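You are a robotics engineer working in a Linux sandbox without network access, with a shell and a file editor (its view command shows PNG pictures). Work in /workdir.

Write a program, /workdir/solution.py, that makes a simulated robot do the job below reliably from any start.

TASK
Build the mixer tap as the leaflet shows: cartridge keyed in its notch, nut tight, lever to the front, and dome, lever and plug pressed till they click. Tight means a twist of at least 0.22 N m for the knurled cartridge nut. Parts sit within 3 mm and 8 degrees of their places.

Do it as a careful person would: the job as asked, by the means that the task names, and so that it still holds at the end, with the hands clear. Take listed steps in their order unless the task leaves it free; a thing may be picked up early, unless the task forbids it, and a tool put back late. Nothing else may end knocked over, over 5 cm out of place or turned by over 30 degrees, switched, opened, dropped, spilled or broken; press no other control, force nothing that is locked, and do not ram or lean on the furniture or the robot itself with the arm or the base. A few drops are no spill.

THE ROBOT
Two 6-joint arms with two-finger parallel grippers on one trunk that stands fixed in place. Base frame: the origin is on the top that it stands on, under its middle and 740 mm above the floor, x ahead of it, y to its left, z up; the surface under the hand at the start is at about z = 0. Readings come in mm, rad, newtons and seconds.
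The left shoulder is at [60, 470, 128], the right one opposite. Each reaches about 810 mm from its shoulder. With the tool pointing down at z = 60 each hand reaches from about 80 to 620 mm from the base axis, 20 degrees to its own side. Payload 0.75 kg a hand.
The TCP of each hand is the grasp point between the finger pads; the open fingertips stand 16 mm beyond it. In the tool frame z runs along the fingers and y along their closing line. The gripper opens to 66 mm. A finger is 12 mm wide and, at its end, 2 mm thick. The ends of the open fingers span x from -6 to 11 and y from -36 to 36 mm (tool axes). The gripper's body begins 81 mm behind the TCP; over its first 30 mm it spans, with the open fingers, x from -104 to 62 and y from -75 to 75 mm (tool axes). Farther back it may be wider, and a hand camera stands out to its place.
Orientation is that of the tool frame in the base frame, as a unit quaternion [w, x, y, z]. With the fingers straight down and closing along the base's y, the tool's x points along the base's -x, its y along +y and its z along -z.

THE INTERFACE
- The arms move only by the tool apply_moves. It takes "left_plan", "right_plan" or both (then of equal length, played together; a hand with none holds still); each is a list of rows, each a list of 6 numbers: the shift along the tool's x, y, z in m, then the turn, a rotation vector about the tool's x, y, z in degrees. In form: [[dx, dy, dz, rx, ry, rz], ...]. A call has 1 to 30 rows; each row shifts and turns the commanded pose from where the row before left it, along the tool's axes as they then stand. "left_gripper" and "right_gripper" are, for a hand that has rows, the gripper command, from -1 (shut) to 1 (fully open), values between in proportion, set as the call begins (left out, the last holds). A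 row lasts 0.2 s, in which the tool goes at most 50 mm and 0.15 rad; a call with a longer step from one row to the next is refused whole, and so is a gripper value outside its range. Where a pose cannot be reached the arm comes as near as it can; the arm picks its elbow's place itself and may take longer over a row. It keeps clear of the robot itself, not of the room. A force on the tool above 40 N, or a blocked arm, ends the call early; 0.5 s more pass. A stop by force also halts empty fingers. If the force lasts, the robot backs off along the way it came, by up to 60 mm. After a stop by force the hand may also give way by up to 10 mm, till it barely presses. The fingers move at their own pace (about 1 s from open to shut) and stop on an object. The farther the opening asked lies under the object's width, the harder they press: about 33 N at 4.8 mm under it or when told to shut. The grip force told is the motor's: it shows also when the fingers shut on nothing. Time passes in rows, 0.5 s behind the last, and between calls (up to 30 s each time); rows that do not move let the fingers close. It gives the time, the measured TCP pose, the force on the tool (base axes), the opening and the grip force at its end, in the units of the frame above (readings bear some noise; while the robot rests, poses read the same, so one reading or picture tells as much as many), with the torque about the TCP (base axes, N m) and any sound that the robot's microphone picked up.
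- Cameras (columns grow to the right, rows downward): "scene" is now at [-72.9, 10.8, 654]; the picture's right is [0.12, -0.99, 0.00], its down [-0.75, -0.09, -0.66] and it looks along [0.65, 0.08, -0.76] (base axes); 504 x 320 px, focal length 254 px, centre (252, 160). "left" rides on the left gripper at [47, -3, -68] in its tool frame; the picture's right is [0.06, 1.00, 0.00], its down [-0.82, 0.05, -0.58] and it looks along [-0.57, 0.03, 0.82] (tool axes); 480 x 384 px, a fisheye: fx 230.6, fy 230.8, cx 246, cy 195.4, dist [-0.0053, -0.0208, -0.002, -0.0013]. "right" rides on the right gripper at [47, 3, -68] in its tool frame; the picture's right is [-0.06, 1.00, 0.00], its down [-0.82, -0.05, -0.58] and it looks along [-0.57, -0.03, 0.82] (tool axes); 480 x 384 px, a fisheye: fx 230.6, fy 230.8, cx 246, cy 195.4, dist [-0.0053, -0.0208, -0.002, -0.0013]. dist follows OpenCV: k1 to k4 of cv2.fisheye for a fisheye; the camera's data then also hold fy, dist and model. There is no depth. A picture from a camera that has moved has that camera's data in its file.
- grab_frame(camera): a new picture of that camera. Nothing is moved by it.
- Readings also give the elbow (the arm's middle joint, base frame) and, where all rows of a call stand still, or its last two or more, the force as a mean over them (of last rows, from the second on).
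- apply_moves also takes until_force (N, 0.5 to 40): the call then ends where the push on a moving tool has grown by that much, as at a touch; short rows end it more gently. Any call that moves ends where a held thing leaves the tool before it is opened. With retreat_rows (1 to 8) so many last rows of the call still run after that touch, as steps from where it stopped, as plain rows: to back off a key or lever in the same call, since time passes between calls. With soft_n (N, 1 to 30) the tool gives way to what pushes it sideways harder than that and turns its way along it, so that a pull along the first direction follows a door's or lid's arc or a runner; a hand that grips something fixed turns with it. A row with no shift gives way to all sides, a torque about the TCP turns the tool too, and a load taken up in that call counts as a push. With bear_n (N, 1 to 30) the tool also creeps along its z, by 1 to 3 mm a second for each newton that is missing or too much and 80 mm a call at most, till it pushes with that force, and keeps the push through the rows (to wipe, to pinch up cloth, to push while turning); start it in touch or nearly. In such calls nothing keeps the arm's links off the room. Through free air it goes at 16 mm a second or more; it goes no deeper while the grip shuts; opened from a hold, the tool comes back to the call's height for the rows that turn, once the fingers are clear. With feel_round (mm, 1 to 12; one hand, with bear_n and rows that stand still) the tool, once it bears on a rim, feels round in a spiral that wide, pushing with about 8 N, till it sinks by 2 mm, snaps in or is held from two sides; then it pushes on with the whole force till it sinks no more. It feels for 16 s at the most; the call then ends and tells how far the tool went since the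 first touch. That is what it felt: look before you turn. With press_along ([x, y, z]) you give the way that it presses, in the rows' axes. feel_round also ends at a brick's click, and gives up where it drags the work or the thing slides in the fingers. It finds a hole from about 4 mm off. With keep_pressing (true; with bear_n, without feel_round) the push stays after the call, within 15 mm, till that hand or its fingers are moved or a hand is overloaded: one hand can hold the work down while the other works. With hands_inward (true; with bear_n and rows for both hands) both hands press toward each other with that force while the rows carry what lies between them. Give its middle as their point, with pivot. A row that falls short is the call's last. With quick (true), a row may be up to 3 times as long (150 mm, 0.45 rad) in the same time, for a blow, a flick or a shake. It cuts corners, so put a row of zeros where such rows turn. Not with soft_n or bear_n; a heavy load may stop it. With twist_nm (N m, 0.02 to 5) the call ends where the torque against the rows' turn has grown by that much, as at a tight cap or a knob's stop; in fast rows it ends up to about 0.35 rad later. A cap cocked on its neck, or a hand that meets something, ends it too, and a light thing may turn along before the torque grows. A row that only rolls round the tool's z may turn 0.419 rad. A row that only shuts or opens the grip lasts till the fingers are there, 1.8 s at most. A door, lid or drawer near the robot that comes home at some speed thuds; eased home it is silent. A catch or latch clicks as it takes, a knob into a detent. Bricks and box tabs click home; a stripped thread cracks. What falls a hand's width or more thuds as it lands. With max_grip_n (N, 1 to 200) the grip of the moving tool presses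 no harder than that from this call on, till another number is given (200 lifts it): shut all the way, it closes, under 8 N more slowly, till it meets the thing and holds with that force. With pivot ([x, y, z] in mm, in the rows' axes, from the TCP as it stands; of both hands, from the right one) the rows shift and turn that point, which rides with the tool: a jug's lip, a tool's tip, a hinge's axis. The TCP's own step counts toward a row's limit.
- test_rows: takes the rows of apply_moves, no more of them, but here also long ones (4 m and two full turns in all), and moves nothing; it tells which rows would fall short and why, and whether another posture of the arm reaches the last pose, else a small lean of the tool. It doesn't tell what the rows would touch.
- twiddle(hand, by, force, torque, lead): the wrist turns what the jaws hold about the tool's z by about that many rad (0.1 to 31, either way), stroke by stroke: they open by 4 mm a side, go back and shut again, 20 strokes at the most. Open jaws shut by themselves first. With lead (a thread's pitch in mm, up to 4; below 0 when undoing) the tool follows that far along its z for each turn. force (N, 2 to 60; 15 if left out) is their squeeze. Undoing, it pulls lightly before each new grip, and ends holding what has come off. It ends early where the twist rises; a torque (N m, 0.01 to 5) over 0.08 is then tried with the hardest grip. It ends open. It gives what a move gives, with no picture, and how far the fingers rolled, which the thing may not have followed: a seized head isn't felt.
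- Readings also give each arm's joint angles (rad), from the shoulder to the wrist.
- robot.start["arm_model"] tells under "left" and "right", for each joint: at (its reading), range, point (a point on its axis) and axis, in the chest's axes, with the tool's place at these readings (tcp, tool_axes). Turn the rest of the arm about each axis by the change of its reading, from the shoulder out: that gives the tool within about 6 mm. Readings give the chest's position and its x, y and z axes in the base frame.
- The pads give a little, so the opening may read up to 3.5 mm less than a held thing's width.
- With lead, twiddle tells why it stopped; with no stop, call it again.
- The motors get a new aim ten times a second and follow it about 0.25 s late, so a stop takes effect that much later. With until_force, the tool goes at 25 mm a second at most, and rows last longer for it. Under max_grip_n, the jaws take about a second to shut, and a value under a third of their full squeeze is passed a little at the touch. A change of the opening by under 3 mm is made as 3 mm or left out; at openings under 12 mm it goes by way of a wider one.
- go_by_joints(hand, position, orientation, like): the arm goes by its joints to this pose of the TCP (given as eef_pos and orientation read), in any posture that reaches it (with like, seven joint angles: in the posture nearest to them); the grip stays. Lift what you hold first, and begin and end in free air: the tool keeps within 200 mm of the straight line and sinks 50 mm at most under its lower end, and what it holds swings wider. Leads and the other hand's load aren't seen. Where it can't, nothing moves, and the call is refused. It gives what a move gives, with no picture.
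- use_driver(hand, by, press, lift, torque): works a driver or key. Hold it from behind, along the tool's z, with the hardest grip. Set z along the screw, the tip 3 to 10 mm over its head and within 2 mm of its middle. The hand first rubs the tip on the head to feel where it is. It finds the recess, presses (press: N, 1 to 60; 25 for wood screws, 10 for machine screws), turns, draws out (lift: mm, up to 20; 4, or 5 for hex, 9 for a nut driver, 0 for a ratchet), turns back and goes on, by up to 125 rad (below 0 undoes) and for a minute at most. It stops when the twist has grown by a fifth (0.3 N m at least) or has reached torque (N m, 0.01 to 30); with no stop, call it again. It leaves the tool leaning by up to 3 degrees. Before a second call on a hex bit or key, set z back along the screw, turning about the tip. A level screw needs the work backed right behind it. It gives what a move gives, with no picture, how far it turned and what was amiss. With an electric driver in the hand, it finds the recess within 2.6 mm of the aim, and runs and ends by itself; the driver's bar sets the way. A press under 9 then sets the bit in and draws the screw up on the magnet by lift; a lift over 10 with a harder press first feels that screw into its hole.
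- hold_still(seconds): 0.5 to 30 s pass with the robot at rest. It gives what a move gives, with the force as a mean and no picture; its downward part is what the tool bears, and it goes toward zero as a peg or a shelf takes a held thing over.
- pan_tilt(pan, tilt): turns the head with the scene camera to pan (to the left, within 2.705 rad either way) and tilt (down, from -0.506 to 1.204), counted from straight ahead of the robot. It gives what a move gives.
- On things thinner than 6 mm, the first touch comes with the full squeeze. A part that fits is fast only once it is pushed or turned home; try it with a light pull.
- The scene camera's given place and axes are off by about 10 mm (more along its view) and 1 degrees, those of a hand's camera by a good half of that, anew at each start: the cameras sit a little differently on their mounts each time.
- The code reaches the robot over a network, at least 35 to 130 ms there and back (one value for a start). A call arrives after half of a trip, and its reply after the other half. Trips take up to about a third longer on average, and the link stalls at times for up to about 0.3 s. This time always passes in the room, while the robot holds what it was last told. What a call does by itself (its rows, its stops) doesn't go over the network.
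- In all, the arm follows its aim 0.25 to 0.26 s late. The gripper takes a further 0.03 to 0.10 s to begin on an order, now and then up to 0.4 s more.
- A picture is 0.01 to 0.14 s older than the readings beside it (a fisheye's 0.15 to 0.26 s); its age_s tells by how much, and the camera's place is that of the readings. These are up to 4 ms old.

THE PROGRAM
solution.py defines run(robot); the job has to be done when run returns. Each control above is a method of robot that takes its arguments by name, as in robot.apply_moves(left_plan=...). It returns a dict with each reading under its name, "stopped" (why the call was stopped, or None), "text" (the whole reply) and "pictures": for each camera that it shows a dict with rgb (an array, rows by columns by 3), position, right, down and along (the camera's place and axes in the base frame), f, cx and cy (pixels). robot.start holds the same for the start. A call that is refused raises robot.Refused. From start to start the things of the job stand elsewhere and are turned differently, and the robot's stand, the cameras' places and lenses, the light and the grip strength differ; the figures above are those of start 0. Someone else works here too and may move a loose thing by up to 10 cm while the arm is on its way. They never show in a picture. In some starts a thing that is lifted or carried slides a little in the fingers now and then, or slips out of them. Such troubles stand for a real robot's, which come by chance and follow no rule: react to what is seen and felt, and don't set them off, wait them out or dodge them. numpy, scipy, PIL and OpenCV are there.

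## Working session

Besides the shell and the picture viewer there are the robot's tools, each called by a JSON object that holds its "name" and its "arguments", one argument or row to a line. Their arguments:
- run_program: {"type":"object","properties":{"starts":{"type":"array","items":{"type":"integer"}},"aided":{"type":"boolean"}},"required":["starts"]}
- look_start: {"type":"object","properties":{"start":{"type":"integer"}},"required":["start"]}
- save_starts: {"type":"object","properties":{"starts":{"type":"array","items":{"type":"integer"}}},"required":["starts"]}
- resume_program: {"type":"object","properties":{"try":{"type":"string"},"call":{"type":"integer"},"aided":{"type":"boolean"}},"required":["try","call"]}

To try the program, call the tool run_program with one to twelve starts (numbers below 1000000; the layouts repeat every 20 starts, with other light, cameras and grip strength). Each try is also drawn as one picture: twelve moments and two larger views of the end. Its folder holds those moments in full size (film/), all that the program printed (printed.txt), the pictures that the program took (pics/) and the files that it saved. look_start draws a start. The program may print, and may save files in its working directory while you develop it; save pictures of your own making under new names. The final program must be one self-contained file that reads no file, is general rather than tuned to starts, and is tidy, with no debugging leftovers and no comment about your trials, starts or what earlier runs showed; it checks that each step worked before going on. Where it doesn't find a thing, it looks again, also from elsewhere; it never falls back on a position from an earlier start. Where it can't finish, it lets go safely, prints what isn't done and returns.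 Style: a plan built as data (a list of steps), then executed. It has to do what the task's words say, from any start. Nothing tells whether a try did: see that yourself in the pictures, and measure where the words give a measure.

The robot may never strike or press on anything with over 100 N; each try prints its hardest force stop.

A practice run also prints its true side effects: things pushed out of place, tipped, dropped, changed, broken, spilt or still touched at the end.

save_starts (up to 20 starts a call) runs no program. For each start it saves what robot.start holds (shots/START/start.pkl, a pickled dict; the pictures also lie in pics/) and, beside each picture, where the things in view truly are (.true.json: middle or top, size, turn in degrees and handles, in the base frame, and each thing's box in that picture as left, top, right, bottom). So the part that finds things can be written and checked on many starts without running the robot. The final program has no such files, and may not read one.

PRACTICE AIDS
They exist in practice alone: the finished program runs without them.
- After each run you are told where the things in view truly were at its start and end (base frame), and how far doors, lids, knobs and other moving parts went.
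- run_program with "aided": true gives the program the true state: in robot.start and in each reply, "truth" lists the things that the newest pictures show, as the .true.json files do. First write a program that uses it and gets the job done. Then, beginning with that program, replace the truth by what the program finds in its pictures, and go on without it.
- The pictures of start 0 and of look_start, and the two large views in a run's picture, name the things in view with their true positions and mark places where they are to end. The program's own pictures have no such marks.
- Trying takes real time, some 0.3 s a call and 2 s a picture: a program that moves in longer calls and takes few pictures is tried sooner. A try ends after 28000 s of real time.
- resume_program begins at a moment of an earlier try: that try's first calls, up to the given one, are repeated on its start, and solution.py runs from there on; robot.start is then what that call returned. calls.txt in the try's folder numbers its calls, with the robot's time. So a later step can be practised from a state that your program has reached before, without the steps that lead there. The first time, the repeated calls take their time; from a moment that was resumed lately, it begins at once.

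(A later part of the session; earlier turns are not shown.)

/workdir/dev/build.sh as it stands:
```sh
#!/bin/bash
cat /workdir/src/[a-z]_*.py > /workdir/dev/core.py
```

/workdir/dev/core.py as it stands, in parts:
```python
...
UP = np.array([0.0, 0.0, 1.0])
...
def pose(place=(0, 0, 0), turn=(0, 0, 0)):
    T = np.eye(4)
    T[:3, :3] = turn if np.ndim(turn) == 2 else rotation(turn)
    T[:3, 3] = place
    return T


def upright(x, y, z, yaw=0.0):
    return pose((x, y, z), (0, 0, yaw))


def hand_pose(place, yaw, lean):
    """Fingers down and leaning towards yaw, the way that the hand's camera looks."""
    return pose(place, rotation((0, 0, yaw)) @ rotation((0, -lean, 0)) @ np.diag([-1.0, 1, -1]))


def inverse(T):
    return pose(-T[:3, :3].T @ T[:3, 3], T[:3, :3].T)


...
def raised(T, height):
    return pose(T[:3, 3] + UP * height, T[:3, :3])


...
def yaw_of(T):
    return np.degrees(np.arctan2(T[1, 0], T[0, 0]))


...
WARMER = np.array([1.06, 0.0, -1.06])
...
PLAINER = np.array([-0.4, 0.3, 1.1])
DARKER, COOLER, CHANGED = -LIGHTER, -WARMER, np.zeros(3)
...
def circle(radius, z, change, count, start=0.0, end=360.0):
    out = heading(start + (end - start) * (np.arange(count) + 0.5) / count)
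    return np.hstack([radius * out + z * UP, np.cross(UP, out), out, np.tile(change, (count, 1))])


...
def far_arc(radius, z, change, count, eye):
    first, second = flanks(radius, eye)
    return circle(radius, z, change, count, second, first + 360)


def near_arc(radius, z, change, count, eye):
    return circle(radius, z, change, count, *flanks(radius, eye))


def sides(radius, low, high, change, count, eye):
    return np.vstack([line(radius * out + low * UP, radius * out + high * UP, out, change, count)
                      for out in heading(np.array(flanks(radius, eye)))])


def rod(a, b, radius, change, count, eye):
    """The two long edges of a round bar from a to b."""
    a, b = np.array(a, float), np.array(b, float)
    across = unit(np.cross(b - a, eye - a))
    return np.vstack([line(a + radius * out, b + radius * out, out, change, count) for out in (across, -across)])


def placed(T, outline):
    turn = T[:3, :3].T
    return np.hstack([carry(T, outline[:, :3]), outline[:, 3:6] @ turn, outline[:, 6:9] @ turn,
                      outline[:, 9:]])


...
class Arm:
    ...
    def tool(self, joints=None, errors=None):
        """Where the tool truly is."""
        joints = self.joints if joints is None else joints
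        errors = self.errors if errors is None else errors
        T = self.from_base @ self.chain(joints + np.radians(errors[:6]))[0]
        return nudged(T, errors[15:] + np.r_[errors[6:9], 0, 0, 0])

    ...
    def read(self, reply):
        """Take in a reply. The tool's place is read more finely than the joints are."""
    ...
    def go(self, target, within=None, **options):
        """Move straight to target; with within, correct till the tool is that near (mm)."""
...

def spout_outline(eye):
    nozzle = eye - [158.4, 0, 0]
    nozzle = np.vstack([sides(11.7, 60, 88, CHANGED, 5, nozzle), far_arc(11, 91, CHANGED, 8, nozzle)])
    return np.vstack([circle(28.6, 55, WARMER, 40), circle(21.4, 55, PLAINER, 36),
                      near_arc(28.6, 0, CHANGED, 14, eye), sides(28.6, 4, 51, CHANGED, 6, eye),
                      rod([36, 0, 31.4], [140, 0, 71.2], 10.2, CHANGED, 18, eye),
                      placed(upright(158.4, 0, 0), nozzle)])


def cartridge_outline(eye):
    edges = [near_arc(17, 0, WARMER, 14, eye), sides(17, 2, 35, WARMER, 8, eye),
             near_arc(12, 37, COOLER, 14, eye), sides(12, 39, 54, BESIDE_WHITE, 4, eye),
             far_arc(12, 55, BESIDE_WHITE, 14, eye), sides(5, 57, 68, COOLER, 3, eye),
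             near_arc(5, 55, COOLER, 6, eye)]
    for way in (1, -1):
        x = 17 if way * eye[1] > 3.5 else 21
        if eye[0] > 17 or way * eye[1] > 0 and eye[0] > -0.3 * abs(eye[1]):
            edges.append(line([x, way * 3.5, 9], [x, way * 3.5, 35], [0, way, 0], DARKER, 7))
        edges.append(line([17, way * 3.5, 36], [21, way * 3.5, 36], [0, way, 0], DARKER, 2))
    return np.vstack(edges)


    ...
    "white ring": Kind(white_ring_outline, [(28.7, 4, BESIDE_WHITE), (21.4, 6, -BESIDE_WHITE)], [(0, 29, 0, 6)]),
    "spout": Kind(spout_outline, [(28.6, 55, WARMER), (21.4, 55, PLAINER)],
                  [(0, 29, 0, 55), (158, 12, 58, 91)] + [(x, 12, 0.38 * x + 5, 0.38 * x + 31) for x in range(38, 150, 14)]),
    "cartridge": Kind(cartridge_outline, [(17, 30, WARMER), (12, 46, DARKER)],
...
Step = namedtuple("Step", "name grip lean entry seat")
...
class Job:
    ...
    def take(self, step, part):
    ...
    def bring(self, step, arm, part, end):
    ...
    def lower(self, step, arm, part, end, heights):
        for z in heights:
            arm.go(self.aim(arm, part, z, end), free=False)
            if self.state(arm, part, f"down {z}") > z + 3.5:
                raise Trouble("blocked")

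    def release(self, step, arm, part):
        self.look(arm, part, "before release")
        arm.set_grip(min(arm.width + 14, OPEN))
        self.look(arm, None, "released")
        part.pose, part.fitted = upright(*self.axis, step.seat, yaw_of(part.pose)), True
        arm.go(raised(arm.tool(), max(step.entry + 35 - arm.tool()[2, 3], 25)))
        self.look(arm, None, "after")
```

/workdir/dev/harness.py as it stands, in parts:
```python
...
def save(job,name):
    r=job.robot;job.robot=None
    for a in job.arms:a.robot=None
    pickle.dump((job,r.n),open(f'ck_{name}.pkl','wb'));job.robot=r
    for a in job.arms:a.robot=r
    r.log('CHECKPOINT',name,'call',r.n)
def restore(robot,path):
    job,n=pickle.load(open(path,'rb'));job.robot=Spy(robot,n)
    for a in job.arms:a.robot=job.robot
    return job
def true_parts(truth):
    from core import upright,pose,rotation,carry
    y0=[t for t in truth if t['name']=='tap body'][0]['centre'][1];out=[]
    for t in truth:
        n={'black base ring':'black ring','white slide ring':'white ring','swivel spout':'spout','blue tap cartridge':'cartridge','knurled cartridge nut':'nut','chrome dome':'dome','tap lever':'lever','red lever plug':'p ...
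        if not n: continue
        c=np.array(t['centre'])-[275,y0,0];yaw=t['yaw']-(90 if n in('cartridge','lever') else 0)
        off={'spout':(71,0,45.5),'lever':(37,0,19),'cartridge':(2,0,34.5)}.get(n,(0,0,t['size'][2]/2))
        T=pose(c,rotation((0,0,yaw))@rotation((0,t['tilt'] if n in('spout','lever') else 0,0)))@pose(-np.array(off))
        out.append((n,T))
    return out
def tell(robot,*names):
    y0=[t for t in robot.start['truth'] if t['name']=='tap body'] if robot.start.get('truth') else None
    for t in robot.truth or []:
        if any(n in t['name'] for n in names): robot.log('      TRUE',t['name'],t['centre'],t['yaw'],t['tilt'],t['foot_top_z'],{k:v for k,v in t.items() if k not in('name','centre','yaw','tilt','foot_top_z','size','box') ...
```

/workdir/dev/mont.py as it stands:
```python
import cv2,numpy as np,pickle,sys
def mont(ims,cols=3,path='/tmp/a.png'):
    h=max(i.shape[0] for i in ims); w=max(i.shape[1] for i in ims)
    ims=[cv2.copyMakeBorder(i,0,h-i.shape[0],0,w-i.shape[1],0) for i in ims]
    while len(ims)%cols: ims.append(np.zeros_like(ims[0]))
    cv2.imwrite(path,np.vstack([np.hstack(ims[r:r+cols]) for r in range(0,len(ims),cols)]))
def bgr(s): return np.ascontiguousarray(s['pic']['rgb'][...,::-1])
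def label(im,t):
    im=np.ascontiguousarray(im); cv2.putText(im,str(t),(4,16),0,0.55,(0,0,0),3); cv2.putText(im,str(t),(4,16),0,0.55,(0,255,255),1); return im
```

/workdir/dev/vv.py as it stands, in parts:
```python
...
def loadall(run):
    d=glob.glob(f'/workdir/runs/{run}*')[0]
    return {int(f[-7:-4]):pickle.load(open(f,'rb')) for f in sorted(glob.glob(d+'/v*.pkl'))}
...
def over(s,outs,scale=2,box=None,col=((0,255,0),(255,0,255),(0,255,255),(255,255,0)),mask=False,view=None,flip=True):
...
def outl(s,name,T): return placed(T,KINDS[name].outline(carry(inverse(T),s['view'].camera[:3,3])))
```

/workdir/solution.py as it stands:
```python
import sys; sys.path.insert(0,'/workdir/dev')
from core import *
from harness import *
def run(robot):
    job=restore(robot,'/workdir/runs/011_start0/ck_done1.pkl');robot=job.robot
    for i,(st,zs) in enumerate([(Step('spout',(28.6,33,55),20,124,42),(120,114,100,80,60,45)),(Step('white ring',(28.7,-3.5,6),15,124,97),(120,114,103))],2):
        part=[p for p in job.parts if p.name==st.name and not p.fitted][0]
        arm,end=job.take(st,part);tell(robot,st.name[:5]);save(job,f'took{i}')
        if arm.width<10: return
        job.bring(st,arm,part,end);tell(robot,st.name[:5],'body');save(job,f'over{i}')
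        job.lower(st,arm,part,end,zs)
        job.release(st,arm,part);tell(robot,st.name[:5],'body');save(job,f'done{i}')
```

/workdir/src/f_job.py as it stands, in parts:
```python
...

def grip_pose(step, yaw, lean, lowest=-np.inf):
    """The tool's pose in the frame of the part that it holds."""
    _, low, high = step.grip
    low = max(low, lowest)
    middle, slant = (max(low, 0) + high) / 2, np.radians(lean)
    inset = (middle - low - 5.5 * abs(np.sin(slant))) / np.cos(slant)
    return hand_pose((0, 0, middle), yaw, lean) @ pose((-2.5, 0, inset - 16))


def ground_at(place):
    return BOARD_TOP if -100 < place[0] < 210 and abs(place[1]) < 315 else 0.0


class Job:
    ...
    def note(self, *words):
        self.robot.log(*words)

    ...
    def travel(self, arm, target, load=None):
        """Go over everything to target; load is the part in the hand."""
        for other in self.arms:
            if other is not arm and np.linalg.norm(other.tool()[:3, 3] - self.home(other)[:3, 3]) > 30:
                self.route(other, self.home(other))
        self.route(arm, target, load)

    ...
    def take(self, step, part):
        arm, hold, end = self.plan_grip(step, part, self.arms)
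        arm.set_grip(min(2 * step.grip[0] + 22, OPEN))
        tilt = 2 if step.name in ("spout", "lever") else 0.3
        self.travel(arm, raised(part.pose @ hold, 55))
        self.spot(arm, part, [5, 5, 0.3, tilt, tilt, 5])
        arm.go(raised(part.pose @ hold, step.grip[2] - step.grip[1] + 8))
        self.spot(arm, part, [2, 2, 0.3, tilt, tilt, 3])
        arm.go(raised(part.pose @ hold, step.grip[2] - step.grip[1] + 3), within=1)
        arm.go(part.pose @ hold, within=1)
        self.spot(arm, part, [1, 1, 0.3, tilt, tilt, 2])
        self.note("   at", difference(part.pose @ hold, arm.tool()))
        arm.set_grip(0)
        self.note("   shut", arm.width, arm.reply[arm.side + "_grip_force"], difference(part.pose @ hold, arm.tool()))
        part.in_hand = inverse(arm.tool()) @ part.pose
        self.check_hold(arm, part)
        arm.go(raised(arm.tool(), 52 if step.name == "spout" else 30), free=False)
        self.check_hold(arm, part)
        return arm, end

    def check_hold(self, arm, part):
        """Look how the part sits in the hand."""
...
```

View /tmp/a.png

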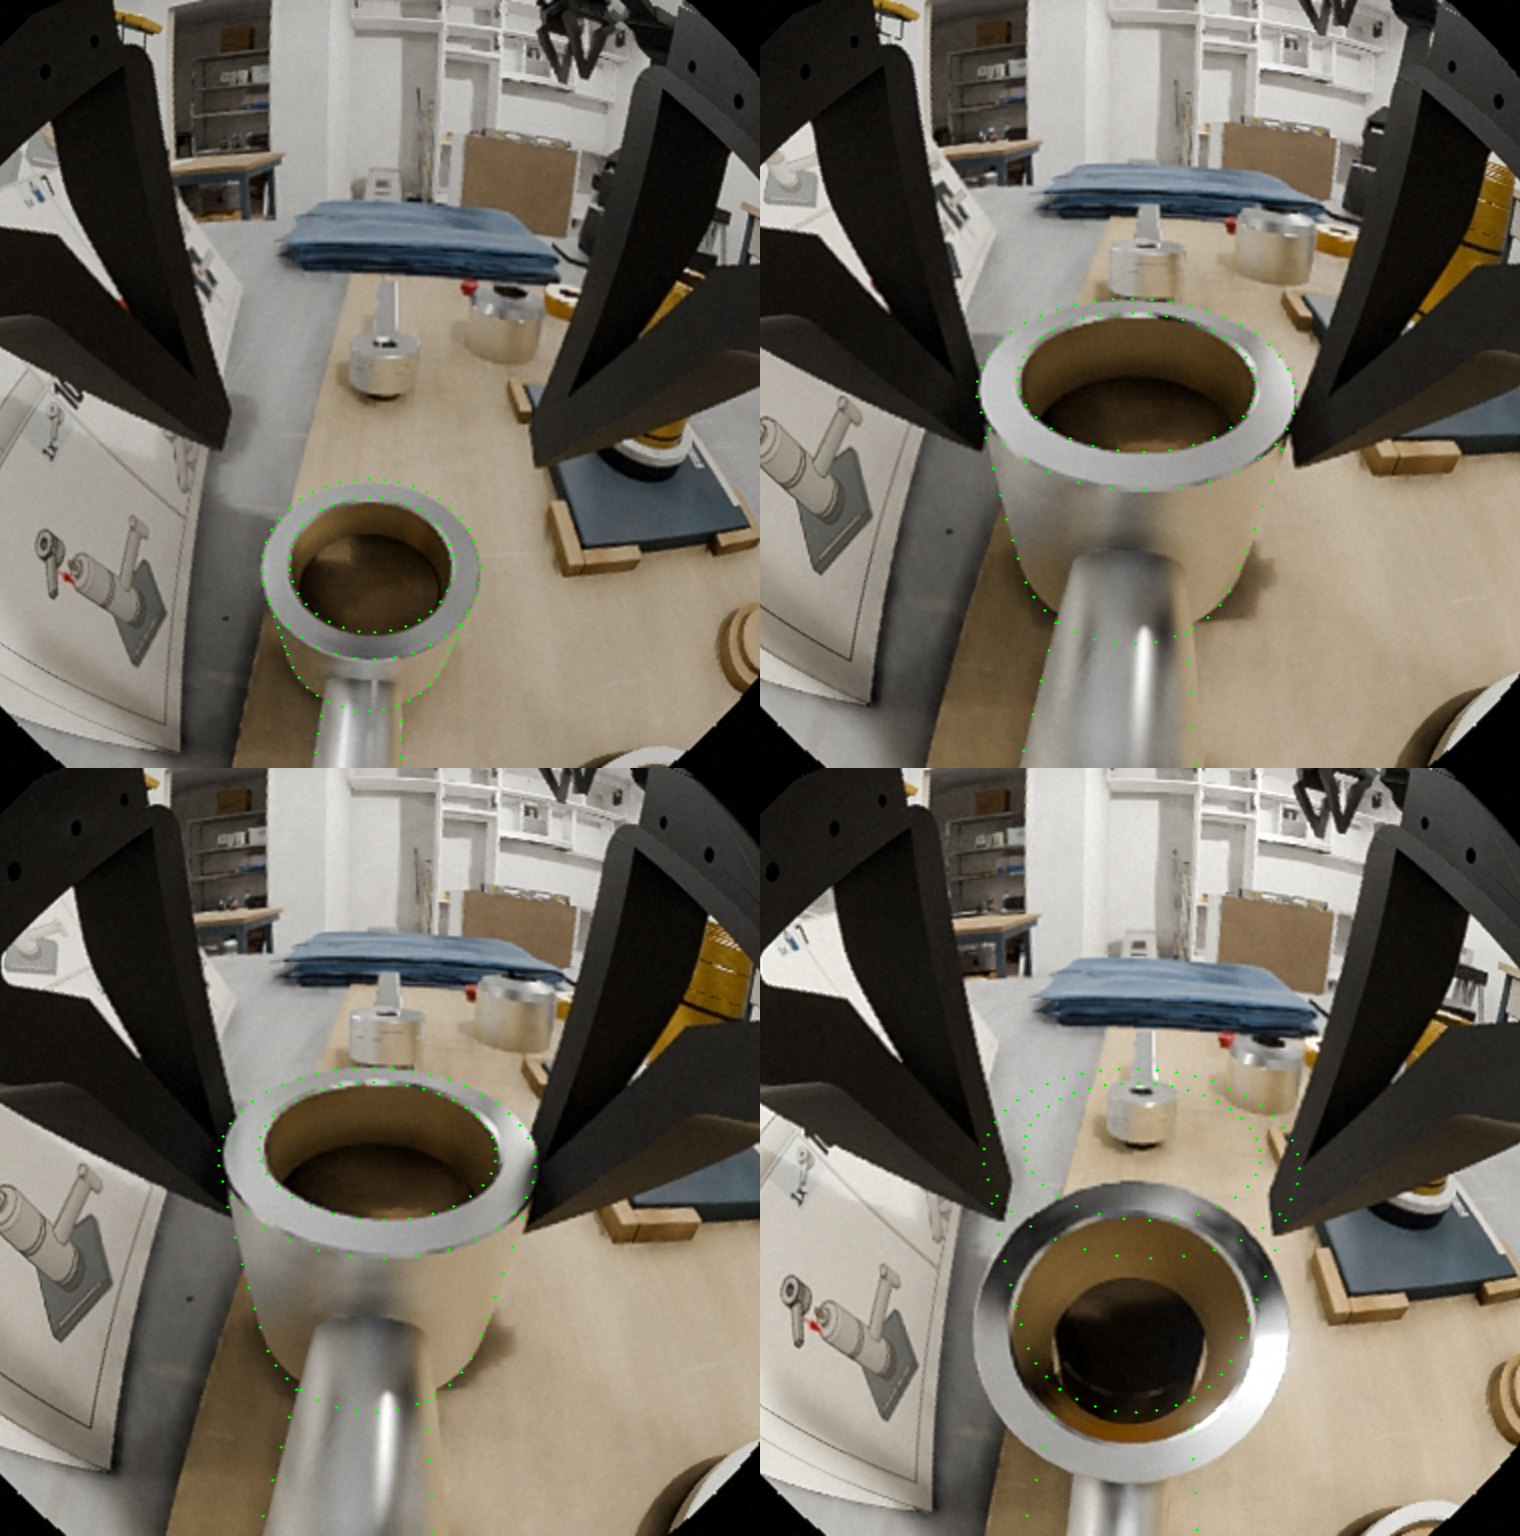

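```bash
cd /workdir; python3 - <<'E'
p='src/f_job.py';s=open(p).read()
s=s.replace('''        arm.go(raised(arm.tool(), 52 if step.name == "spout" else 30), free=False)
        self.check_hold(arm, part)
''','''        for lift in (10, 15, 15, 15) if step.name == "spout" else (30,):
            arm.go(upright(*(part.pose[:3, 3] + UP * lift), yaw_of(part.pose)) @ inverse(part.in_hand), free=False)
            self.check_hold(arm, part)
            self.note("    F", arm.force, arm.reply[arm.side + "_torque"], [(t["centre"], t["tilt"]) for t in self.robot.truth if "spout" in t["name"]])
''')
s=s.replace("arm.go(raised(part.pose @ hold, step.grip[2] - step.grip[1] + 3), within=1)","arm.go(raised(part.pose @ hold, step.grip[2] - step.grip[1] + 5), within=1.2)")
s=s.replace("self.travel(arm, raised(part.pose @ hold, 55))","self.travel(arm, raised(part.pose @ hold, 40 + step.grip[2] - step.grip[1]))")
open(p,'w').write(s)
E
bash dev/build.sh; sed -i "s/(28.6,33,55),20/(28.6,12,55),15/" solution.py
```

```text
(no output)
```

{"name": "resume_program", "arguments": {
  "try": "011_start0",
  "call": 86,
  "aided": true
}}

```text
start 0: the program ran to its end; ended at 184 s after 78 calls; force stops 0; side effects: none; picture: runs/013_start0/film.png
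truly, at the start (base frame, mm): black base ring middle [245.0, 145.0, 26.0], turned -90.0 degrees; white slide ring middle [245.0, 240.0, 23.0], turned -90.0 degrees; white slide ring middle [330.0, 200.0, 23.0], turned -90.0 degrees; swivel spout middle [420.0, 187.0, 60.0], turned 90.0 degrees; blue tap cartridge middle [244.0, -116.0, 47.0], turned -55.0 degrees; knurled cartridge nut middle [245.0, -210.0, 22.0], turned -90.0 degrees; chrome dome middle [330.0, -125.0, 35.0], turned -90.0 degrees; tap lever middle [420.0, -93.0, 37.0], turned 0.0 degrees; red lever plug middle [341.0, -234.0, 19.0], turned -95.0 degrees; tap body middle [275.0, 10.0, 68.0], turned -90.0 degrees; tap parts board middle [330.0, 10.0, 28.0], turned -90.0 degrees; mixer tap leaflet middle [619.0, -17.0, 133.0], turned -78.0 degrees; folded blue t-shirt middle [391.0, -447.0, 29.0], turned -89.0 degrees; blue work t-shirt middle [378.0, 479.0, 54.0], its own corners (two of the hem, then the upper outer ends) [[467.0, 449.0, 2.0], [418.0, 468.0, 1.0], [481.0, 540.0, 16.0], [451.0, 522.0, 5.0]], the middle of its top edge [349.0, 484.0, 98.0], 10% lying open; folded blue t-shirt middle [397.0, -443.0, 9.0], turned -91.0 degrees
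truly, at the end (base frame, mm): black base ring middle [275.0, 10.0, 30.0], turned -95.0 degrees; white slide ring middle [276.0, 10.0, 39.0], turned -104.0 degrees; white slide ring middle [275.0, 10.0, 95.0], turned -115.0 degrees; swivel spout middle [224.0, 60.0, 83.0], turned 136.0 degrees; blue tap cartridge middle [244.0, -116.0, 47.0], turned -55.0 degrees; knurled cartridge nut middle [245.0, -210.0, 22.0], turned -90.0 degrees; chrome dome middle [330.0, -125.0, 35.0], turned -90.0 degrees; tap lever middle [420.0, -93.0, 37.0], turned 0.0 degrees; red lever plug middle [341.0, -234.0, 19.0], turned -95.0 degrees; tap body middle [275.0, 10.0, 68.0], turned -90.0 degrees; tap parts board middle [330.0, 10.0, 28.0], turned -90.0 degrees; folded blue t-shirt middle [391.0, -447.0, 29.0], turned -89.0 degrees; folded blue t-shirt middle [397.0, -443.0, 9.0], turned -91.0 degrees; mixer tap leaflet middle [619.0, -17.0, 133.0], turned -78.0 degrees
```

```bash
cd /workdir; cut -c1-200 runs/013_start0/log.txt | grep -v ' look '
```

```text
[86 108s] plan spout left cost 6 room 11 end 135 hand yaw -90 lean 15
[87 110s] route left [145.   101.61 130.95] room 30 top 173
[90 114s]    spot [144.97 104.49  17.63] [-0.03  0.78 -0.65  0.2   0.23 -0.16] 73 0.69
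[92 116s]    spot [145.07 104.65  17.04] [ 0.1   0.16 -0.59  0.2  -0.09  0.04] 61 0.56
[98 122s]    spot [144.56 103.79  16.79] [-0.51 -0.86 -0.25 -0.09 -0.11 -0.95] 39 0.42
[98 122s]    at [-0.08 -0.43  0.69 -0.01 -0.09 -0.95]
[99 124s]    shut 55.8 32.6 [-0.15 -0.7   0.61  0.11 -0.1  -0.8 ]
[100 124s]    hold 55.8 [-0.74 -0.47  0.49  0.13 -0.32  0.09] 37 0.42 in hand [ 9.62 -0.53 27.67] tilt 3.0
[102 125s]    hold 55.8 [-0.37  0.07  0.21 -0.02 -0.22  0.04] 36 0.41 in hand [ 9.25 -0.46 27.87] tilt 0.1
[102 125s]     F [-4.42  5.27 -2.1 ] [-0.29, -0.15, 0.05] [([420.0, 185.0, 71.0], 1)]
[104 126s]    hold 55.8 [-0.56  0.45  0.31 -0.46 -0.26 -0.03] 37 0.41 in hand [ 8.7  -0.01 28.18] tilt 0.3
[104 126s]     F [ 2.96 -2.25 -6.2 ] [-0.23, -0.15, -0.06] [([420.0, 185.0, 80.0], 1)]
[106 127s]    hold 55.8 [ 0.03  0.03 -0.05 -0.02 -0.06  0.01] 34 0.39 in hand [ 8.72  0.01 28.13] tilt 0.4
[106 127s]     F [ 2.36 -2.24 -6.1 ] [-0.32, -0.17, 0.0] [([420.0, 185.0, 87.0], 1)]
[108 128s]    hold 55.8 [-0.22 -0.13  0.2   0.05 -0.14  0.07] 34 0.4 in hand [ 8.5  -0.12 28.33] tilt 0.6
[108 128s]     F [ 1.37 -1.72 -6.4 ] [-0.23, -0.2, -0.02] [([420.0, 185.0, 92.0], 2)]
[108 128s]       TRUE swivel spout [420.0, 185.0, 92.0] 90.0 2 [47.0, 138.0] {}
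[108 128s] CHECKPOINT took2 call 108
[108 128s] route left [-31.18  30.56 173.55] room 18 top 174
[110 134s]    hold 55.8 [ 1.08 -0.2  -0.14  0.17  0.81 -0.07] 30 0.34 in hand [ 9.58 -0.31 28.19] tilt 1.3
[110 134s]    axis [0. 0.] 0 0.0
[112 136s]    hold 55.8 [-0.27 -0.02  0.07  0.07 -0.2   0.05] 32 0.36 in hand [ 9.32 -0.33 28.26] tilt 0.4
[117 140s]    hold 55.8 [ 0.64 -0.07 -0.23  0.05  0.45 -0.17] 32 0.36 in hand [ 9.96 -0.41 28.03] tilt 0.6
[121 143s]    hold 55.8 [-0.37  0.05  0.14 -0.02 -0.27  0.14] 33 0.37 in hand [ 9.59 -0.35 28.17] tilt 0.2
[121 143s]     over [  0.23   0.28 128.03] tilt 0.2 yaw 134.8 F [ 2.48 -7.34 -2.1 ] w 55.8
[121 143s]       TRUE swivel spout [224.0, 60.0, 176.0] 136.0 0 [133.0, 219.0] {}
[121 143s]       TRUE tap body [275.0, 10.0, 68.0] -90.0 0 [12.0, 124.0] {}
[121 143s] CHECKPOINT over2 call 121
[122 144s]     down 120 [  0.87  -1.03 121.79] tilt 0.2 yaw 135.0 F [-0.21 -0.5   0.9 ] w 55.8
[123 145s]     down 114 [  0.87  -0.61 115.72] tilt 0.4 yaw 135.0 F [-1.1  -0.18  1.6 ] w 55.8
[124 146s]     down 100 [  0.92   0.05 101.35] tilt 0.5 yaw 135.2 F [ 1.47 -1.62  0.8 ] w 55.8
[125 148s]     down 80 [ 0.39 -0.14 81.94] tilt 0.6 yaw 135.1 F [ 0.18 -1.4   0.2 ] w 55.8
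[126 149s]     down 60 [ 0.72 -0.2  61.67] tilt 0.6 yaw 135.0 F [-0.72 -1.09  0.7 ] w 55.8
[127 150s]     down 45 [ 1.02 -0.33 46.44] tilt 0.5 yaw 135.0 F [-0.72 -1.39  0.4 ] w 55.8
[132 154s]       TRUE swivel spout [224.0, 60.0, 83.0] 136.0 1 [39.0, 128.0] {}
[132 154s]       TRUE tap body [275.0, 10.0, 68.0] -90.0 0 [12.0, 124.0] {}
[132 154s] CHECKPOINT done2 call 132
[132 154s] plan white ring left cost 0 room 62 end -115 hand yaw -40 lean 15
[133 155s] route left [ 54.72 190.24  83.53] room 21 top 163
[136 160s]    spot [ 55.1  189.91  20.17] [ 0.1  -0.09  0.17  0.09  0.09  0.01] 63 0.75
[138 161s]    spot [ 54.93 189.96  20.3 ] [-0.17  0.05  0.13  0.11  0.07 -0.  ] 61 0.72
[141 164s]    spot [ 55.13 190.05  20.38] [ 0.2   0.08  0.08  0.04  0.   -0.  ] 64 0.78
[141 164s]    at [-0.04  0.22  0.23  0.02 -0.09 -0.27]
[142 165s]    shut 56.1 33.1 [-0.26  1.07  0.27  0.16  0.25 -0.38]
[143 165s]    hold 56.1 [-0.85 -0.9  -0.46 -0.17  0.03  0.08] 57 0.76 in hand [ 3.29 -0.25 12.68] tilt 0.4
[145 167s]    hold 56.1 [-0.08  0.1   0.1  -0.25 -0.31  0.12] 48 0.64 in hand [ 3.21 -0.14 12.78] tilt 0.5
[145 167s]     F [-0.23 -1.6  -3.5 ] [-0.12, -0.16, -0.05] [([224.0, 60.0, 83.0], 1)]
[145 167s]       TRUE white slide ring [276.0, 10.0, 39.0] -104.0 0 [36.0, 42.0] {}
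[145 167s]       TRUE white slide ring [331.0, 198.0, 54.0] -90.0 1 [50.0, 57.0] {}
[145 167s] CHECKPOINT took3 call 145
[145 167s] route left [-19.59  40.74 157.17] room 20 top 157
[147 171s]    hold 55.8 [ 0.22 -0.08 -0.26  0.56  0.34 -0.27] 48 0.65 in hand [ 3.43 -0.22 12.51] tilt 0.7
[147 171s]    axis [0. 0.] 0 0.0
[149 173s]    hold 55.8 [-0.09  0.05  0.16 -0.26 -0.05  0.13] 47 0.64 in hand [ 3.34 -0.18 12.67] tilt 0.6
[154 177s]    hold 55.8 [-0.43  0.14  0.84 -0.11 -0.72  0.05] 46 0.62 in hand [ 2.91 -0.03 13.51] tilt 0.8
[156 178s]    hold 55.8 [ 0.14  0.04 -0.28  0.1   0.27 -0.05] 43 0.58 in hand [ 3.05  0.01 13.23] tilt 0.2
[156 178s]     over [  0.29   0.12 128.38] tilt 0.2 yaw -114.5 F [-4.31  5.87 -1.4 ] w 55.8
[156 178s]       TRUE white slide ring [276.0, 10.0, 39.0] -104.0 0 [36.0, 42.0] {}
[156 178s]       TRUE white slide ring [275.0, 10.0, 131.0] -115.0 0 [128.0, 134.0] {}
[156 178s]       TRUE tap body [275.0, 10.0, 68.0] -90.0 0 [12.0, 124.0] {}
[156 178s] CHECKPOINT over3 call 156
[157 179s]     down 120 [  0.27   0.11 120.01] tilt 0.1 yaw -114.5 F [ 0.59 -0.61  3.  ] w 55.8
[158 180s]     down 114 [  0.07   0.37 113.52] tilt 0.1 yaw -114.5 F [ 0.48 -1.11  3.3 ] w 55.8
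[159 181s]     down 103 [  0.18   0.21 102.83] tilt 0.1 yaw -114.5 F [ 0.77 -1.61  2.7 ] w 55.8
[164 184s]       TRUE white slide ring [276.0, 10.0, 39.0] -104.0 0 [36.0, 42.0] {}
[164 184s]       TRUE white slide ring [275.0, 10.0, 95.0] -115.0 1 [92.0, 99.0] {}
[164 184s]       TRUE tap body [275.0, 10.0, 68.0] -90.0 0 [12.0, 124.0] {}
[164 184s] CHECKPOINT done3 call 164
```

```bash
cd /workdir; python3 - <<'E'
p='src/e_kinds.py';s=open(p).read()
a=s.index('def spout_outline');b=s.index('def cartridge_outline')
s=s[:a]+'''def spout_outline(eye):
    nozzle = eye - [158.4, 0, 0]
    nozzle = np.vstack([sides(11.7, 55, 83, CHANGED, 5, nozzle), far_arc(11, 86, CHANGED, 8, nozzle)])
    return np.vstack([circle(28.6, 50, WARMER, 40), circle(21.9, 50, PLAINER, 36),
                      near_arc(28.6, 0, CHANGED, 14, eye), sides(28.6, 4, 46, CHANGED, 6, eye),
                      rod([36, 0, 26.4], [140, 0, 66.2], 10.2, CHANGED, 18, eye),
                      placed(upright(158.4, 0, 0), nozzle)])


'''+s[b:]
s=s.replace('''[(28.6, 55, WARMER), (21.4, 55, PLAINER)],
                  [(0, 29, 0, 55), (158, 12, 58, 91)] + [(x, 12, 0.38 * x + 5, 0.38 * x + 31)''','''[(28.6, 50, WARMER), (21.9, 50, PLAINER)],
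                  [(0, 29, 0, 50), (158, 12, 53, 86)] + [(x, 12, 0.38 * x, 0.38 * x + 26)''')
open(p,'w').write(s)
p='dev/harness.py';s=open(p).read()
s=s.replace("(71,0,45.5)","(71,0,42.5)")
open(p,'w').write(s)
p='src/f_job.py';s=open(p).read()
s=s.replace('''            self.note("    F", arm.force, arm.reply[arm.side + "_torque"], [(t["centre"], t["tilt"]) for t in self.robot.truth if "spout" in t["name"]])
''','')
open(p,'w').write(s)
E
bash dev/build.sh; cat > solution.py <<'E'
import sys; sys.path.insert(0,'/workdir/dev')
from core import *
from harness import *
def run(robot):
    job=restore(robot,'/workdir/runs/013_start0/ck_done3.pkl');robot=job.robot
    [p for p in job.parts if p.name=='white ring'][1].pose[2,3]=92
    for i,(st,zs) in enumerate([(Step('cartridge',(12,39,55),15,124,87),(120,116,112,100,88))],4):
        part=[p for p in job.parts if p.name==st.name and not p.fitted][0]
        arm,end=job.take(st,part);tell(robot,st.name[:5]);save(job,f'took{i}')
        if arm.width<10: return
        job.bring(st,arm,part,end);tell(robot,st.name[:5],'body');save(job,f'over{i}')
        job.lower(st,arm,part,end,zs)
        job.release(st,arm,part);tell(robot,st.name[:5],'body');save(job,f'done{i}')
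E
```

```text
(no output)
```

{"name": "resume_program", "arguments": {
  "try": "013_start0",
  "call": 164,
  "aided": true
}}

```text
start 0: the program ran to its end; ended at 205 s after 14 calls; force stops 0; side effects: none; picture: runs/014_start0/film.png
truly, at the start (base frame, mm): black base ring middle [245.0, 145.0, 26.0], turned -90.0 degrees; white slide ring middle [245.0, 240.0, 23.0], turned -90.0 degrees; white slide ring middle [330.0, 200.0, 23.0], turned -90.0 degrees; swivel spout middle [420.0, 187.0, 60.0], turned 90.0 degrees; blue tap cartridge middle [244.0, -116.0, 47.0], turned -55.0 degrees; knurled cartridge nut middle [245.0, -210.0, 22.0], turned -90.0 degrees; chrome dome middle [330.0, -125.0, 35.0], turned -90.0 degrees; tap lever middle [420.0, -93.0, 37.0], turned 0.0 degrees; red lever plug middle [341.0, -234.0, 19.0], turned -95.0 degrees; tap body middle [275.0, 10.0, 68.0], turned -90.0 degrees; tap parts board middle [330.0, 10.0, 28.0], turned -90.0 degrees; mixer tap leaflet middle [619.0, -17.0, 133.0], turned -78.0 degrees; folded blue t-shirt middle [391.0, -447.0, 29.0], turned -89.0 degrees; blue work t-shirt middle [378.0, 479.0, 54.0], its own corners (two of the hem, then the upper outer ends) [[467.0, 449.0, 2.0], [418.0, 468.0, 1.0], [481.0, 540.0, 16.0], [451.0, 522.0, 5.0]], the middle of its top edge [349.0, 484.0, 98.0], 10% lying open; folded blue t-shirt middle [397.0, -443.0, 9.0], turned -91.0 degrees
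truly, at the end (base frame, mm): black base ring middle [275.0, 10.0, 30.0], turned -95.0 degrees; white slide ring middle [276.0, 10.0, 39.0], turned -104.0 degrees; white slide ring middle [275.0, 10.0, 95.0], turned -115.0 degrees; swivel spout middle [224.0, 60.0, 83.0], turned 136.0 degrees; blue tap cartridge middle [252.0, -99.0, 47.0], turned -33.0 degrees; knurled cartridge nut middle [245.0, -210.0, 22.0], turned -90.0 degrees; chrome dome middle [330.0, -125.0, 35.0], turned -90.0 degrees; tap lever middle [420.0, -93.0, 37.0], turned 0.0 degrees; red lever plug middle [341.0, -234.0, 19.0], turned -95.0 degrees; tap body middle [275.0, 10.0, 68.0], turned -90.0 degrees; tap parts board middle [330.0, 10.0, 28.0], turned -90.0 degrees; blue work t-shirt middle [378.0, 479.0, 54.0], its own corners (two of the hem, then the upper outer ends) [[467.0, 449.0, 2.0], [418.0, 468.0, 1.0], [481.0, 540.0, 16.0], [451.0, 522.0, 5.0]], the middle of its top edge [349.0, 484.0, 98.0], 10% lying open; folded blue t-shirt middle [397.0, -443.0, 9.0], turned -91.0 degrees; folded blue t-shirt middle [391.0, -447.0, 29.0], turned -89.0 degrees; mixer tap leaflet middle [619.0, -17.0, 133.0], turned -78.0 degrees
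```

```bash
cd /workdir; cut -c1-200 runs/014_start0/log.txt | grep -v ' look '
```

```text
[164 184s] plan cartridge right cost 14 room 21 end 180 hand yaw 65 lean 25
[165 186s] route left [-40. 330. 260.] room 84 top 260
[166 191s] route right [ -30.14 -126.53  125.38] room 118 top 261
[169 198s]    spot [ -29.4  -124.85   12.44] [-0.04 -0.   -0.06 -0.21 -0.28 -0.42] 72 0.75
[171 200s]    spot [ -29.55 -125.32   12.49] [-0.14 -0.47  0.05 -0.22  0.33  0.42] 59 0.61
[174 202s]    spot [ -29.51 -125.47   12.56] [ 0.04 -0.15  0.07 -0.15  0.16  0.3 ] 55 0.58
[174 202s]    at [-0.22  0.75  0.21 -0.11  0.4   0.57]
[175 204s]    shut 0.0 25.9 [0.7  0.96 1.6  0.08 0.12 0.43]
[176 204s]    hold 0.0 [-0.63 -1.55 -0.04 -1.94  0.74  0.88] 3 0.05 in hand [19.99 -1.63 51.33] tilt 2.5
[178 205s]    hold 0.0 [-0.44 -0.41 -3.31 -1.87 -1.77 -5.62] 12 0.2 in hand [19.55 -2.03 48.02] tilt 1.6
[178 205s]       TRUE blue tap cartridge [252.0, -99.0, 47.0] -33.0 0 [12.0, 81.0] {}
[178 205s]       TRUE knurled cartridge nut [245.0, -210.0, 22.0] -90.0 0 [12.0, 31.0] {}
[178 205s] CHECKPOINT took4 call 178
```

```bash
cd /workdir/dev; python3 - <<'E'
from vv import *
S=loadall('014')
ims=[]
for k in (1,2,3,4):
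    s=S[k];n='cartridge'
    T=[p for nn,p in s['parts'] if nn==n][0]
    ims.append(over(s,[outl(s,n,T)],scale=2)[100:-100,130:-130])
    print([t for t in s['truth'] if 'blue tap' in t['name']], s['width'])
mont(ims,2)
E
```

```text
[{'name': 'blue tap cartridge', 'centre': [244.0, -116.0, 47.0], 'size': [34.0, 38.0, 69.0], 'yaw': -55.0, 'tilt': 0, 'foot_top_z': [12.0, 81.0]}] 45.9
[{'name': 'blue tap cartridge', 'centre': [244.0, -116.0, 47.0], 'size': [34.0, 38.0, 69.0], 'yaw': -55.0, 'tilt': 0, 'foot_top_z': [12.0, 81.0]}] 45.9
[{'name': 'blue tap cartridge', 'centre': [244.0, -116.0, 47.0], 'size': [34.0, 38.0, 69.0], 'yaw': -55.0, 'tilt': 0, 'foot_top_z': [12.0, 81.0]}] 45.9
[{'name': 'blue tap cartridge', 'centre': [252.0, -99.0, 47.0], 'size': [34.0, 38.0, 69.0], 'yaw': -33.0, 'tilt': 0, 'foot_top_z': [12.0, 81.0]}] 0.0
```

View /tmp/a.png

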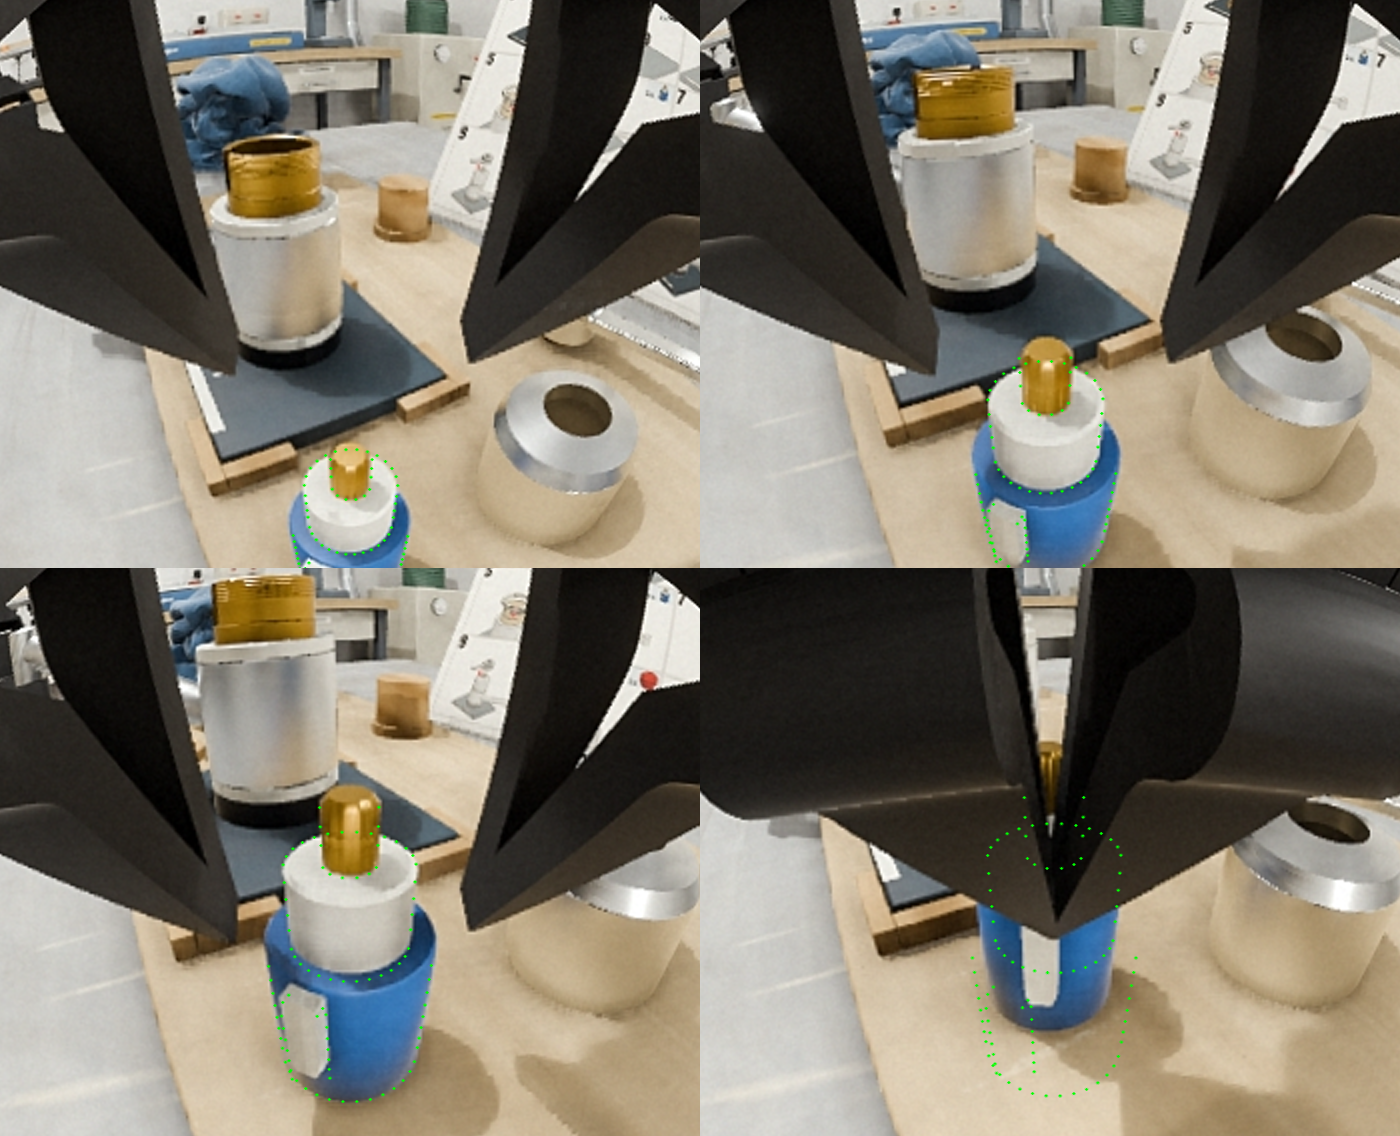

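```bash
cd /workdir; python3 - <<'E'
p='src/f_job.py';s=open(p).read()
a=s.index('def grip_pose');b=s.index('def ground_at')
s=s[:a]+'''def grip_pose(step, yaw, lean, lowest=-np.inf):
    """The tool's pose in the frame of the part that it holds. The fingers toe in, so they
    bear near their tips."""
    _, low, high = step.grip
    slant = np.radians(lean)
    tips = max(low, lowest) + 7 * abs(np.sin(slant))
    bearing = min(max(tips, 0) + 7, (max(tips, 0) + high) / 2)
    return hand_pose((0, 0, bearing), yaw, lean) @ pose((-3.4, 0, (bearing - tips) / np.cos(slant) - 16))


'''+s[b:]
open(p,'w').write(s)
E
bash dev/build.sh; sed -i "s/(12,39,55)/(12,41,55)/" solution.py
```

```text
(no output)
```

{"name": "resume_program", "arguments": {
  "try": "013_start0",
  "call": 164,
  "aided": true
}}

```text
start 0: the program crashed; ended at 228 s after 36 calls; force stops 0; side effects: mx cartridge is still touched; mx cartridge does not stay where it was left; picture: runs/015_start0/film.png
truly, at the start (base frame, mm): black base ring middle [245.0, 145.0, 26.0], turned -90.0 degrees; white slide ring middle [245.0, 240.0, 23.0], turned -90.0 degrees; white slide ring middle [330.0, 200.0, 23.0], turned -90.0 degrees; swivel spout middle [420.0, 187.0, 60.0], turned 90.0 degrees; blue tap cartridge middle [244.0, -116.0, 47.0], turned -55.0 degrees; knurled cartridge nut middle [245.0, -210.0, 22.0], turned -90.0 degrees; chrome dome middle [330.0, -125.0, 35.0], turned -90.0 degrees; tap lever middle [420.0, -93.0, 37.0], turned 0.0 degrees; red lever plug middle [341.0, -234.0, 19.0], turned -95.0 degrees; tap body middle [275.0, 10.0, 68.0], turned -90.0 degrees; tap parts board middle [330.0, 10.0, 28.0], turned -90.0 degrees; mixer tap leaflet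 middle [619.0, -17.0, 133.0], turned -78.0 degrees; folded blue t-shirt middle [391.0, -447.0, 29.0], turned -89.0 degrees; blue work t-shirt middle [378.0, 479.0, 54.0], its own corners (two of the hem, then the upper outer ends) [[467.0, 449.0, 2.0], [418.0, 468.0, 1.0], [481.0, 540.0, 16.0], [451.0, 522.0, 5.0]], the middle of its top edge [349.0, 484.0, 98.0], 10% lying open; folded blue t-shirt middle [397.0, -443.0, 9.0], turned -91.0 degrees
truly, at the end (base frame, mm): black base ring middle [275.0, 10.0, 30.0], turned -95.0 degrees; white slide ring middle [276.0, 10.0, 39.0], turned -104.0 degrees; white slide ring middle [275.0, 10.0, 95.0], turned -115.0 degrees; swivel spout middle [224.0, 60.0, 83.0], turned 136.0 degrees; blue tap cartridge middle [273.0, 11.0, 157.0], turned -90.0 degrees; knurled cartridge nut middle [245.0, -210.0, 22.0], turned -90.0 degrees; chrome dome middle [330.0, -125.0, 35.0], turned -90.0 degrees; tap lever middle [420.0, -93.0, 37.0], turned 0.0 degrees; red lever plug middle [341.0, -234.0, 19.0], turned -95.0 degrees; tap body middle [275.0, 10.0, 68.0], turned -90.0 degrees; tap parts board middle [330.0, 10.0, 28.0], turned -90.0 degrees; blue work t-shirt middle [378.0, 479.0, 54.0], its own corners (two of the hem, then the upper outer ends) [[467.0, 449.0, 2.0], [418.0, 468.0, 1.0], [481.0, 540.0, 16.0], [451.0, 522.0, 5.0]], the middle of its top edge [349.0, 484.0, 98.0], 10% lying open; mixer tap leaflet middle [619.0, -17.0, 133.0], turned -78.0 degrees
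Traceback (most recent call last):
  File "solution.py", line 12, in run
    job.lower(st,arm,part,end,zs)
    ~~~~~~~~~^^^^^^^^^^^^^^^^^^^^
  File "/workdir/dev/core.py", line 997, in lower
    raise Trouble("blocked")
core.Trouble: blocked
```

```bash
cd /workdir; cut -c1-200 runs/015_start0/log.txt | grep -v ' look '
```

```text
[164 184s] plan cartridge right cost 14 room 20 end 180 hand yaw 65 lean 25
[165 186s] route left [-40. 330. 260.] room 84 top 260
[166 191s] route right [ -29.83 -125.86  126.4 ] room 118 top 261
[169 198s]    spot [ -29.64 -124.76   12.36] [-0.28  0.09 -0.14 -0.15 -0.15 -0.31] 72 0.75
[171 200s]    spot [ -29.41 -125.23   12.37] [ 0.23 -0.47  0.01 -0.23  0.19  0.21] 62 0.64
[176 204s]    spot [ -29.55 -125.52   12.66] [-0.13 -0.29  0.28 -0.17  0.24  0.56] 58 0.6
[176 204s]    at [-0.46  0.44  0.06 -0.07  0.38  0.79]
[177 205s]    shut 22.4 33.3 [-0.35 -1.07 -0.69 -0.23  0.22  0.75]
[178 205s]    hold 22.4 [-1.46  0.05  1.46  0.24  2.38  0.71] 49 0.59 in hand [24.45  0.03 56.24] tilt 3.0
[180 207s]    hold 22.4 [-0.07  0.25  0.42 -0.31  0.11  0.16] 49 0.59 in hand [24.38  0.28 56.66] tilt 0.4
[180 207s]       TRUE blue tap cartridge [244.0, -117.0, 75.0] -55.0 3 [40.0, 111.0] {}
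[180 207s]       TRUE knurled cartridge nut [245.0, -210.0, 22.0] -90.0 0 [12.0, 31.0] {}
[180 207s] CHECKPOINT took4 call 180
[180 207s] route right [-43.21 -24.84 205.49] room 20 top 205
[182 212s]    hold 22.4 [ 0.09 -0.21 -3.09  0.   -1.2  -0.94] 52 0.63 in hand [24.47  0.07 53.57] tilt 1.5
[182 212s]    axis [0. 0.] 0 0.0
[184 214s]    hold 22.4 [ 0.21  0.06 -0.56 -0.01  0.07  0.09] 52 0.63 in hand [24.68  0.13 53.02] tilt 0.3
[193 222s]    hold 22.4 [-0.04  0.08 -0.07 -0.13 -0.11  0.04] 49 0.59 in hand [24.64  0.21 52.95] tilt 0.2
[199 227s]    hold 22.4 [-0.04  0.01 -0.12  0.   -0.15  0.06] 49 0.59 in hand [24.6   0.22 52.83] tilt 0.2
[199 227s]     over [  0.1    0.25 128.32] tilt 0.2 yaw 179.8 F [ 1.32  1.48 -0.6 ] w 22.4
[199 227s]       TRUE blue tap cartridge [273.0, 10.0, 160.0] -91.0 2 [125.0, 195.0] {}
[199 227s]       TRUE knurled cartridge nut [245.0, -210.0, 22.0] -90.0 0 [12.0, 31.0] {}
[199 227s]       TRUE tap body [275.0, 10.0, 68.0] -90.0 0 [12.0, 124.0] {}
[199 227s] CHECKPOINT over4 call 199
[200 228s]     down 120 [  0.06   1.12 124.61] tilt 0.3 yaw 180.0 F [-1.65 -3.17  5.9 ] w 22.4
```

```bash
cd /workdir/dev; python3 - <<'E'
from vv import *
S=loadall('015')
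ims=[]
for k in (3,5,6,9):
    s=S[k];n='cartridge'
    T=[p for nn,p in s['parts'] if nn==n][0]
    print(k,s['tag'],T[:3,3],[(t['centre'],t['tilt']) for t in s['truth'] if 'blue tap' in t['name']])
    ims.append(over(s,[outl(s,n,T)],scale=4,box=(T[:3,3]+UP*42,90))[:,100:-100])
mont(ims,4)
E
```

```text
3 spot cartridge [ -29.41 -125.23   12.37] [([244.0, -116.0, 47.0], 0)]
5 hold cartridge [ -28.01 -124.3    40.7 ] [([244.0, -117.0, 75.0], 3)]
6 hold cartridge [-40.12 -21.99 142.13] [([231.0, -13.0, 178.0], 4)]
9 hold cartridge [  0.12   0.25 128.19] [([273.0, 10.0, 160.0], 2)]
```

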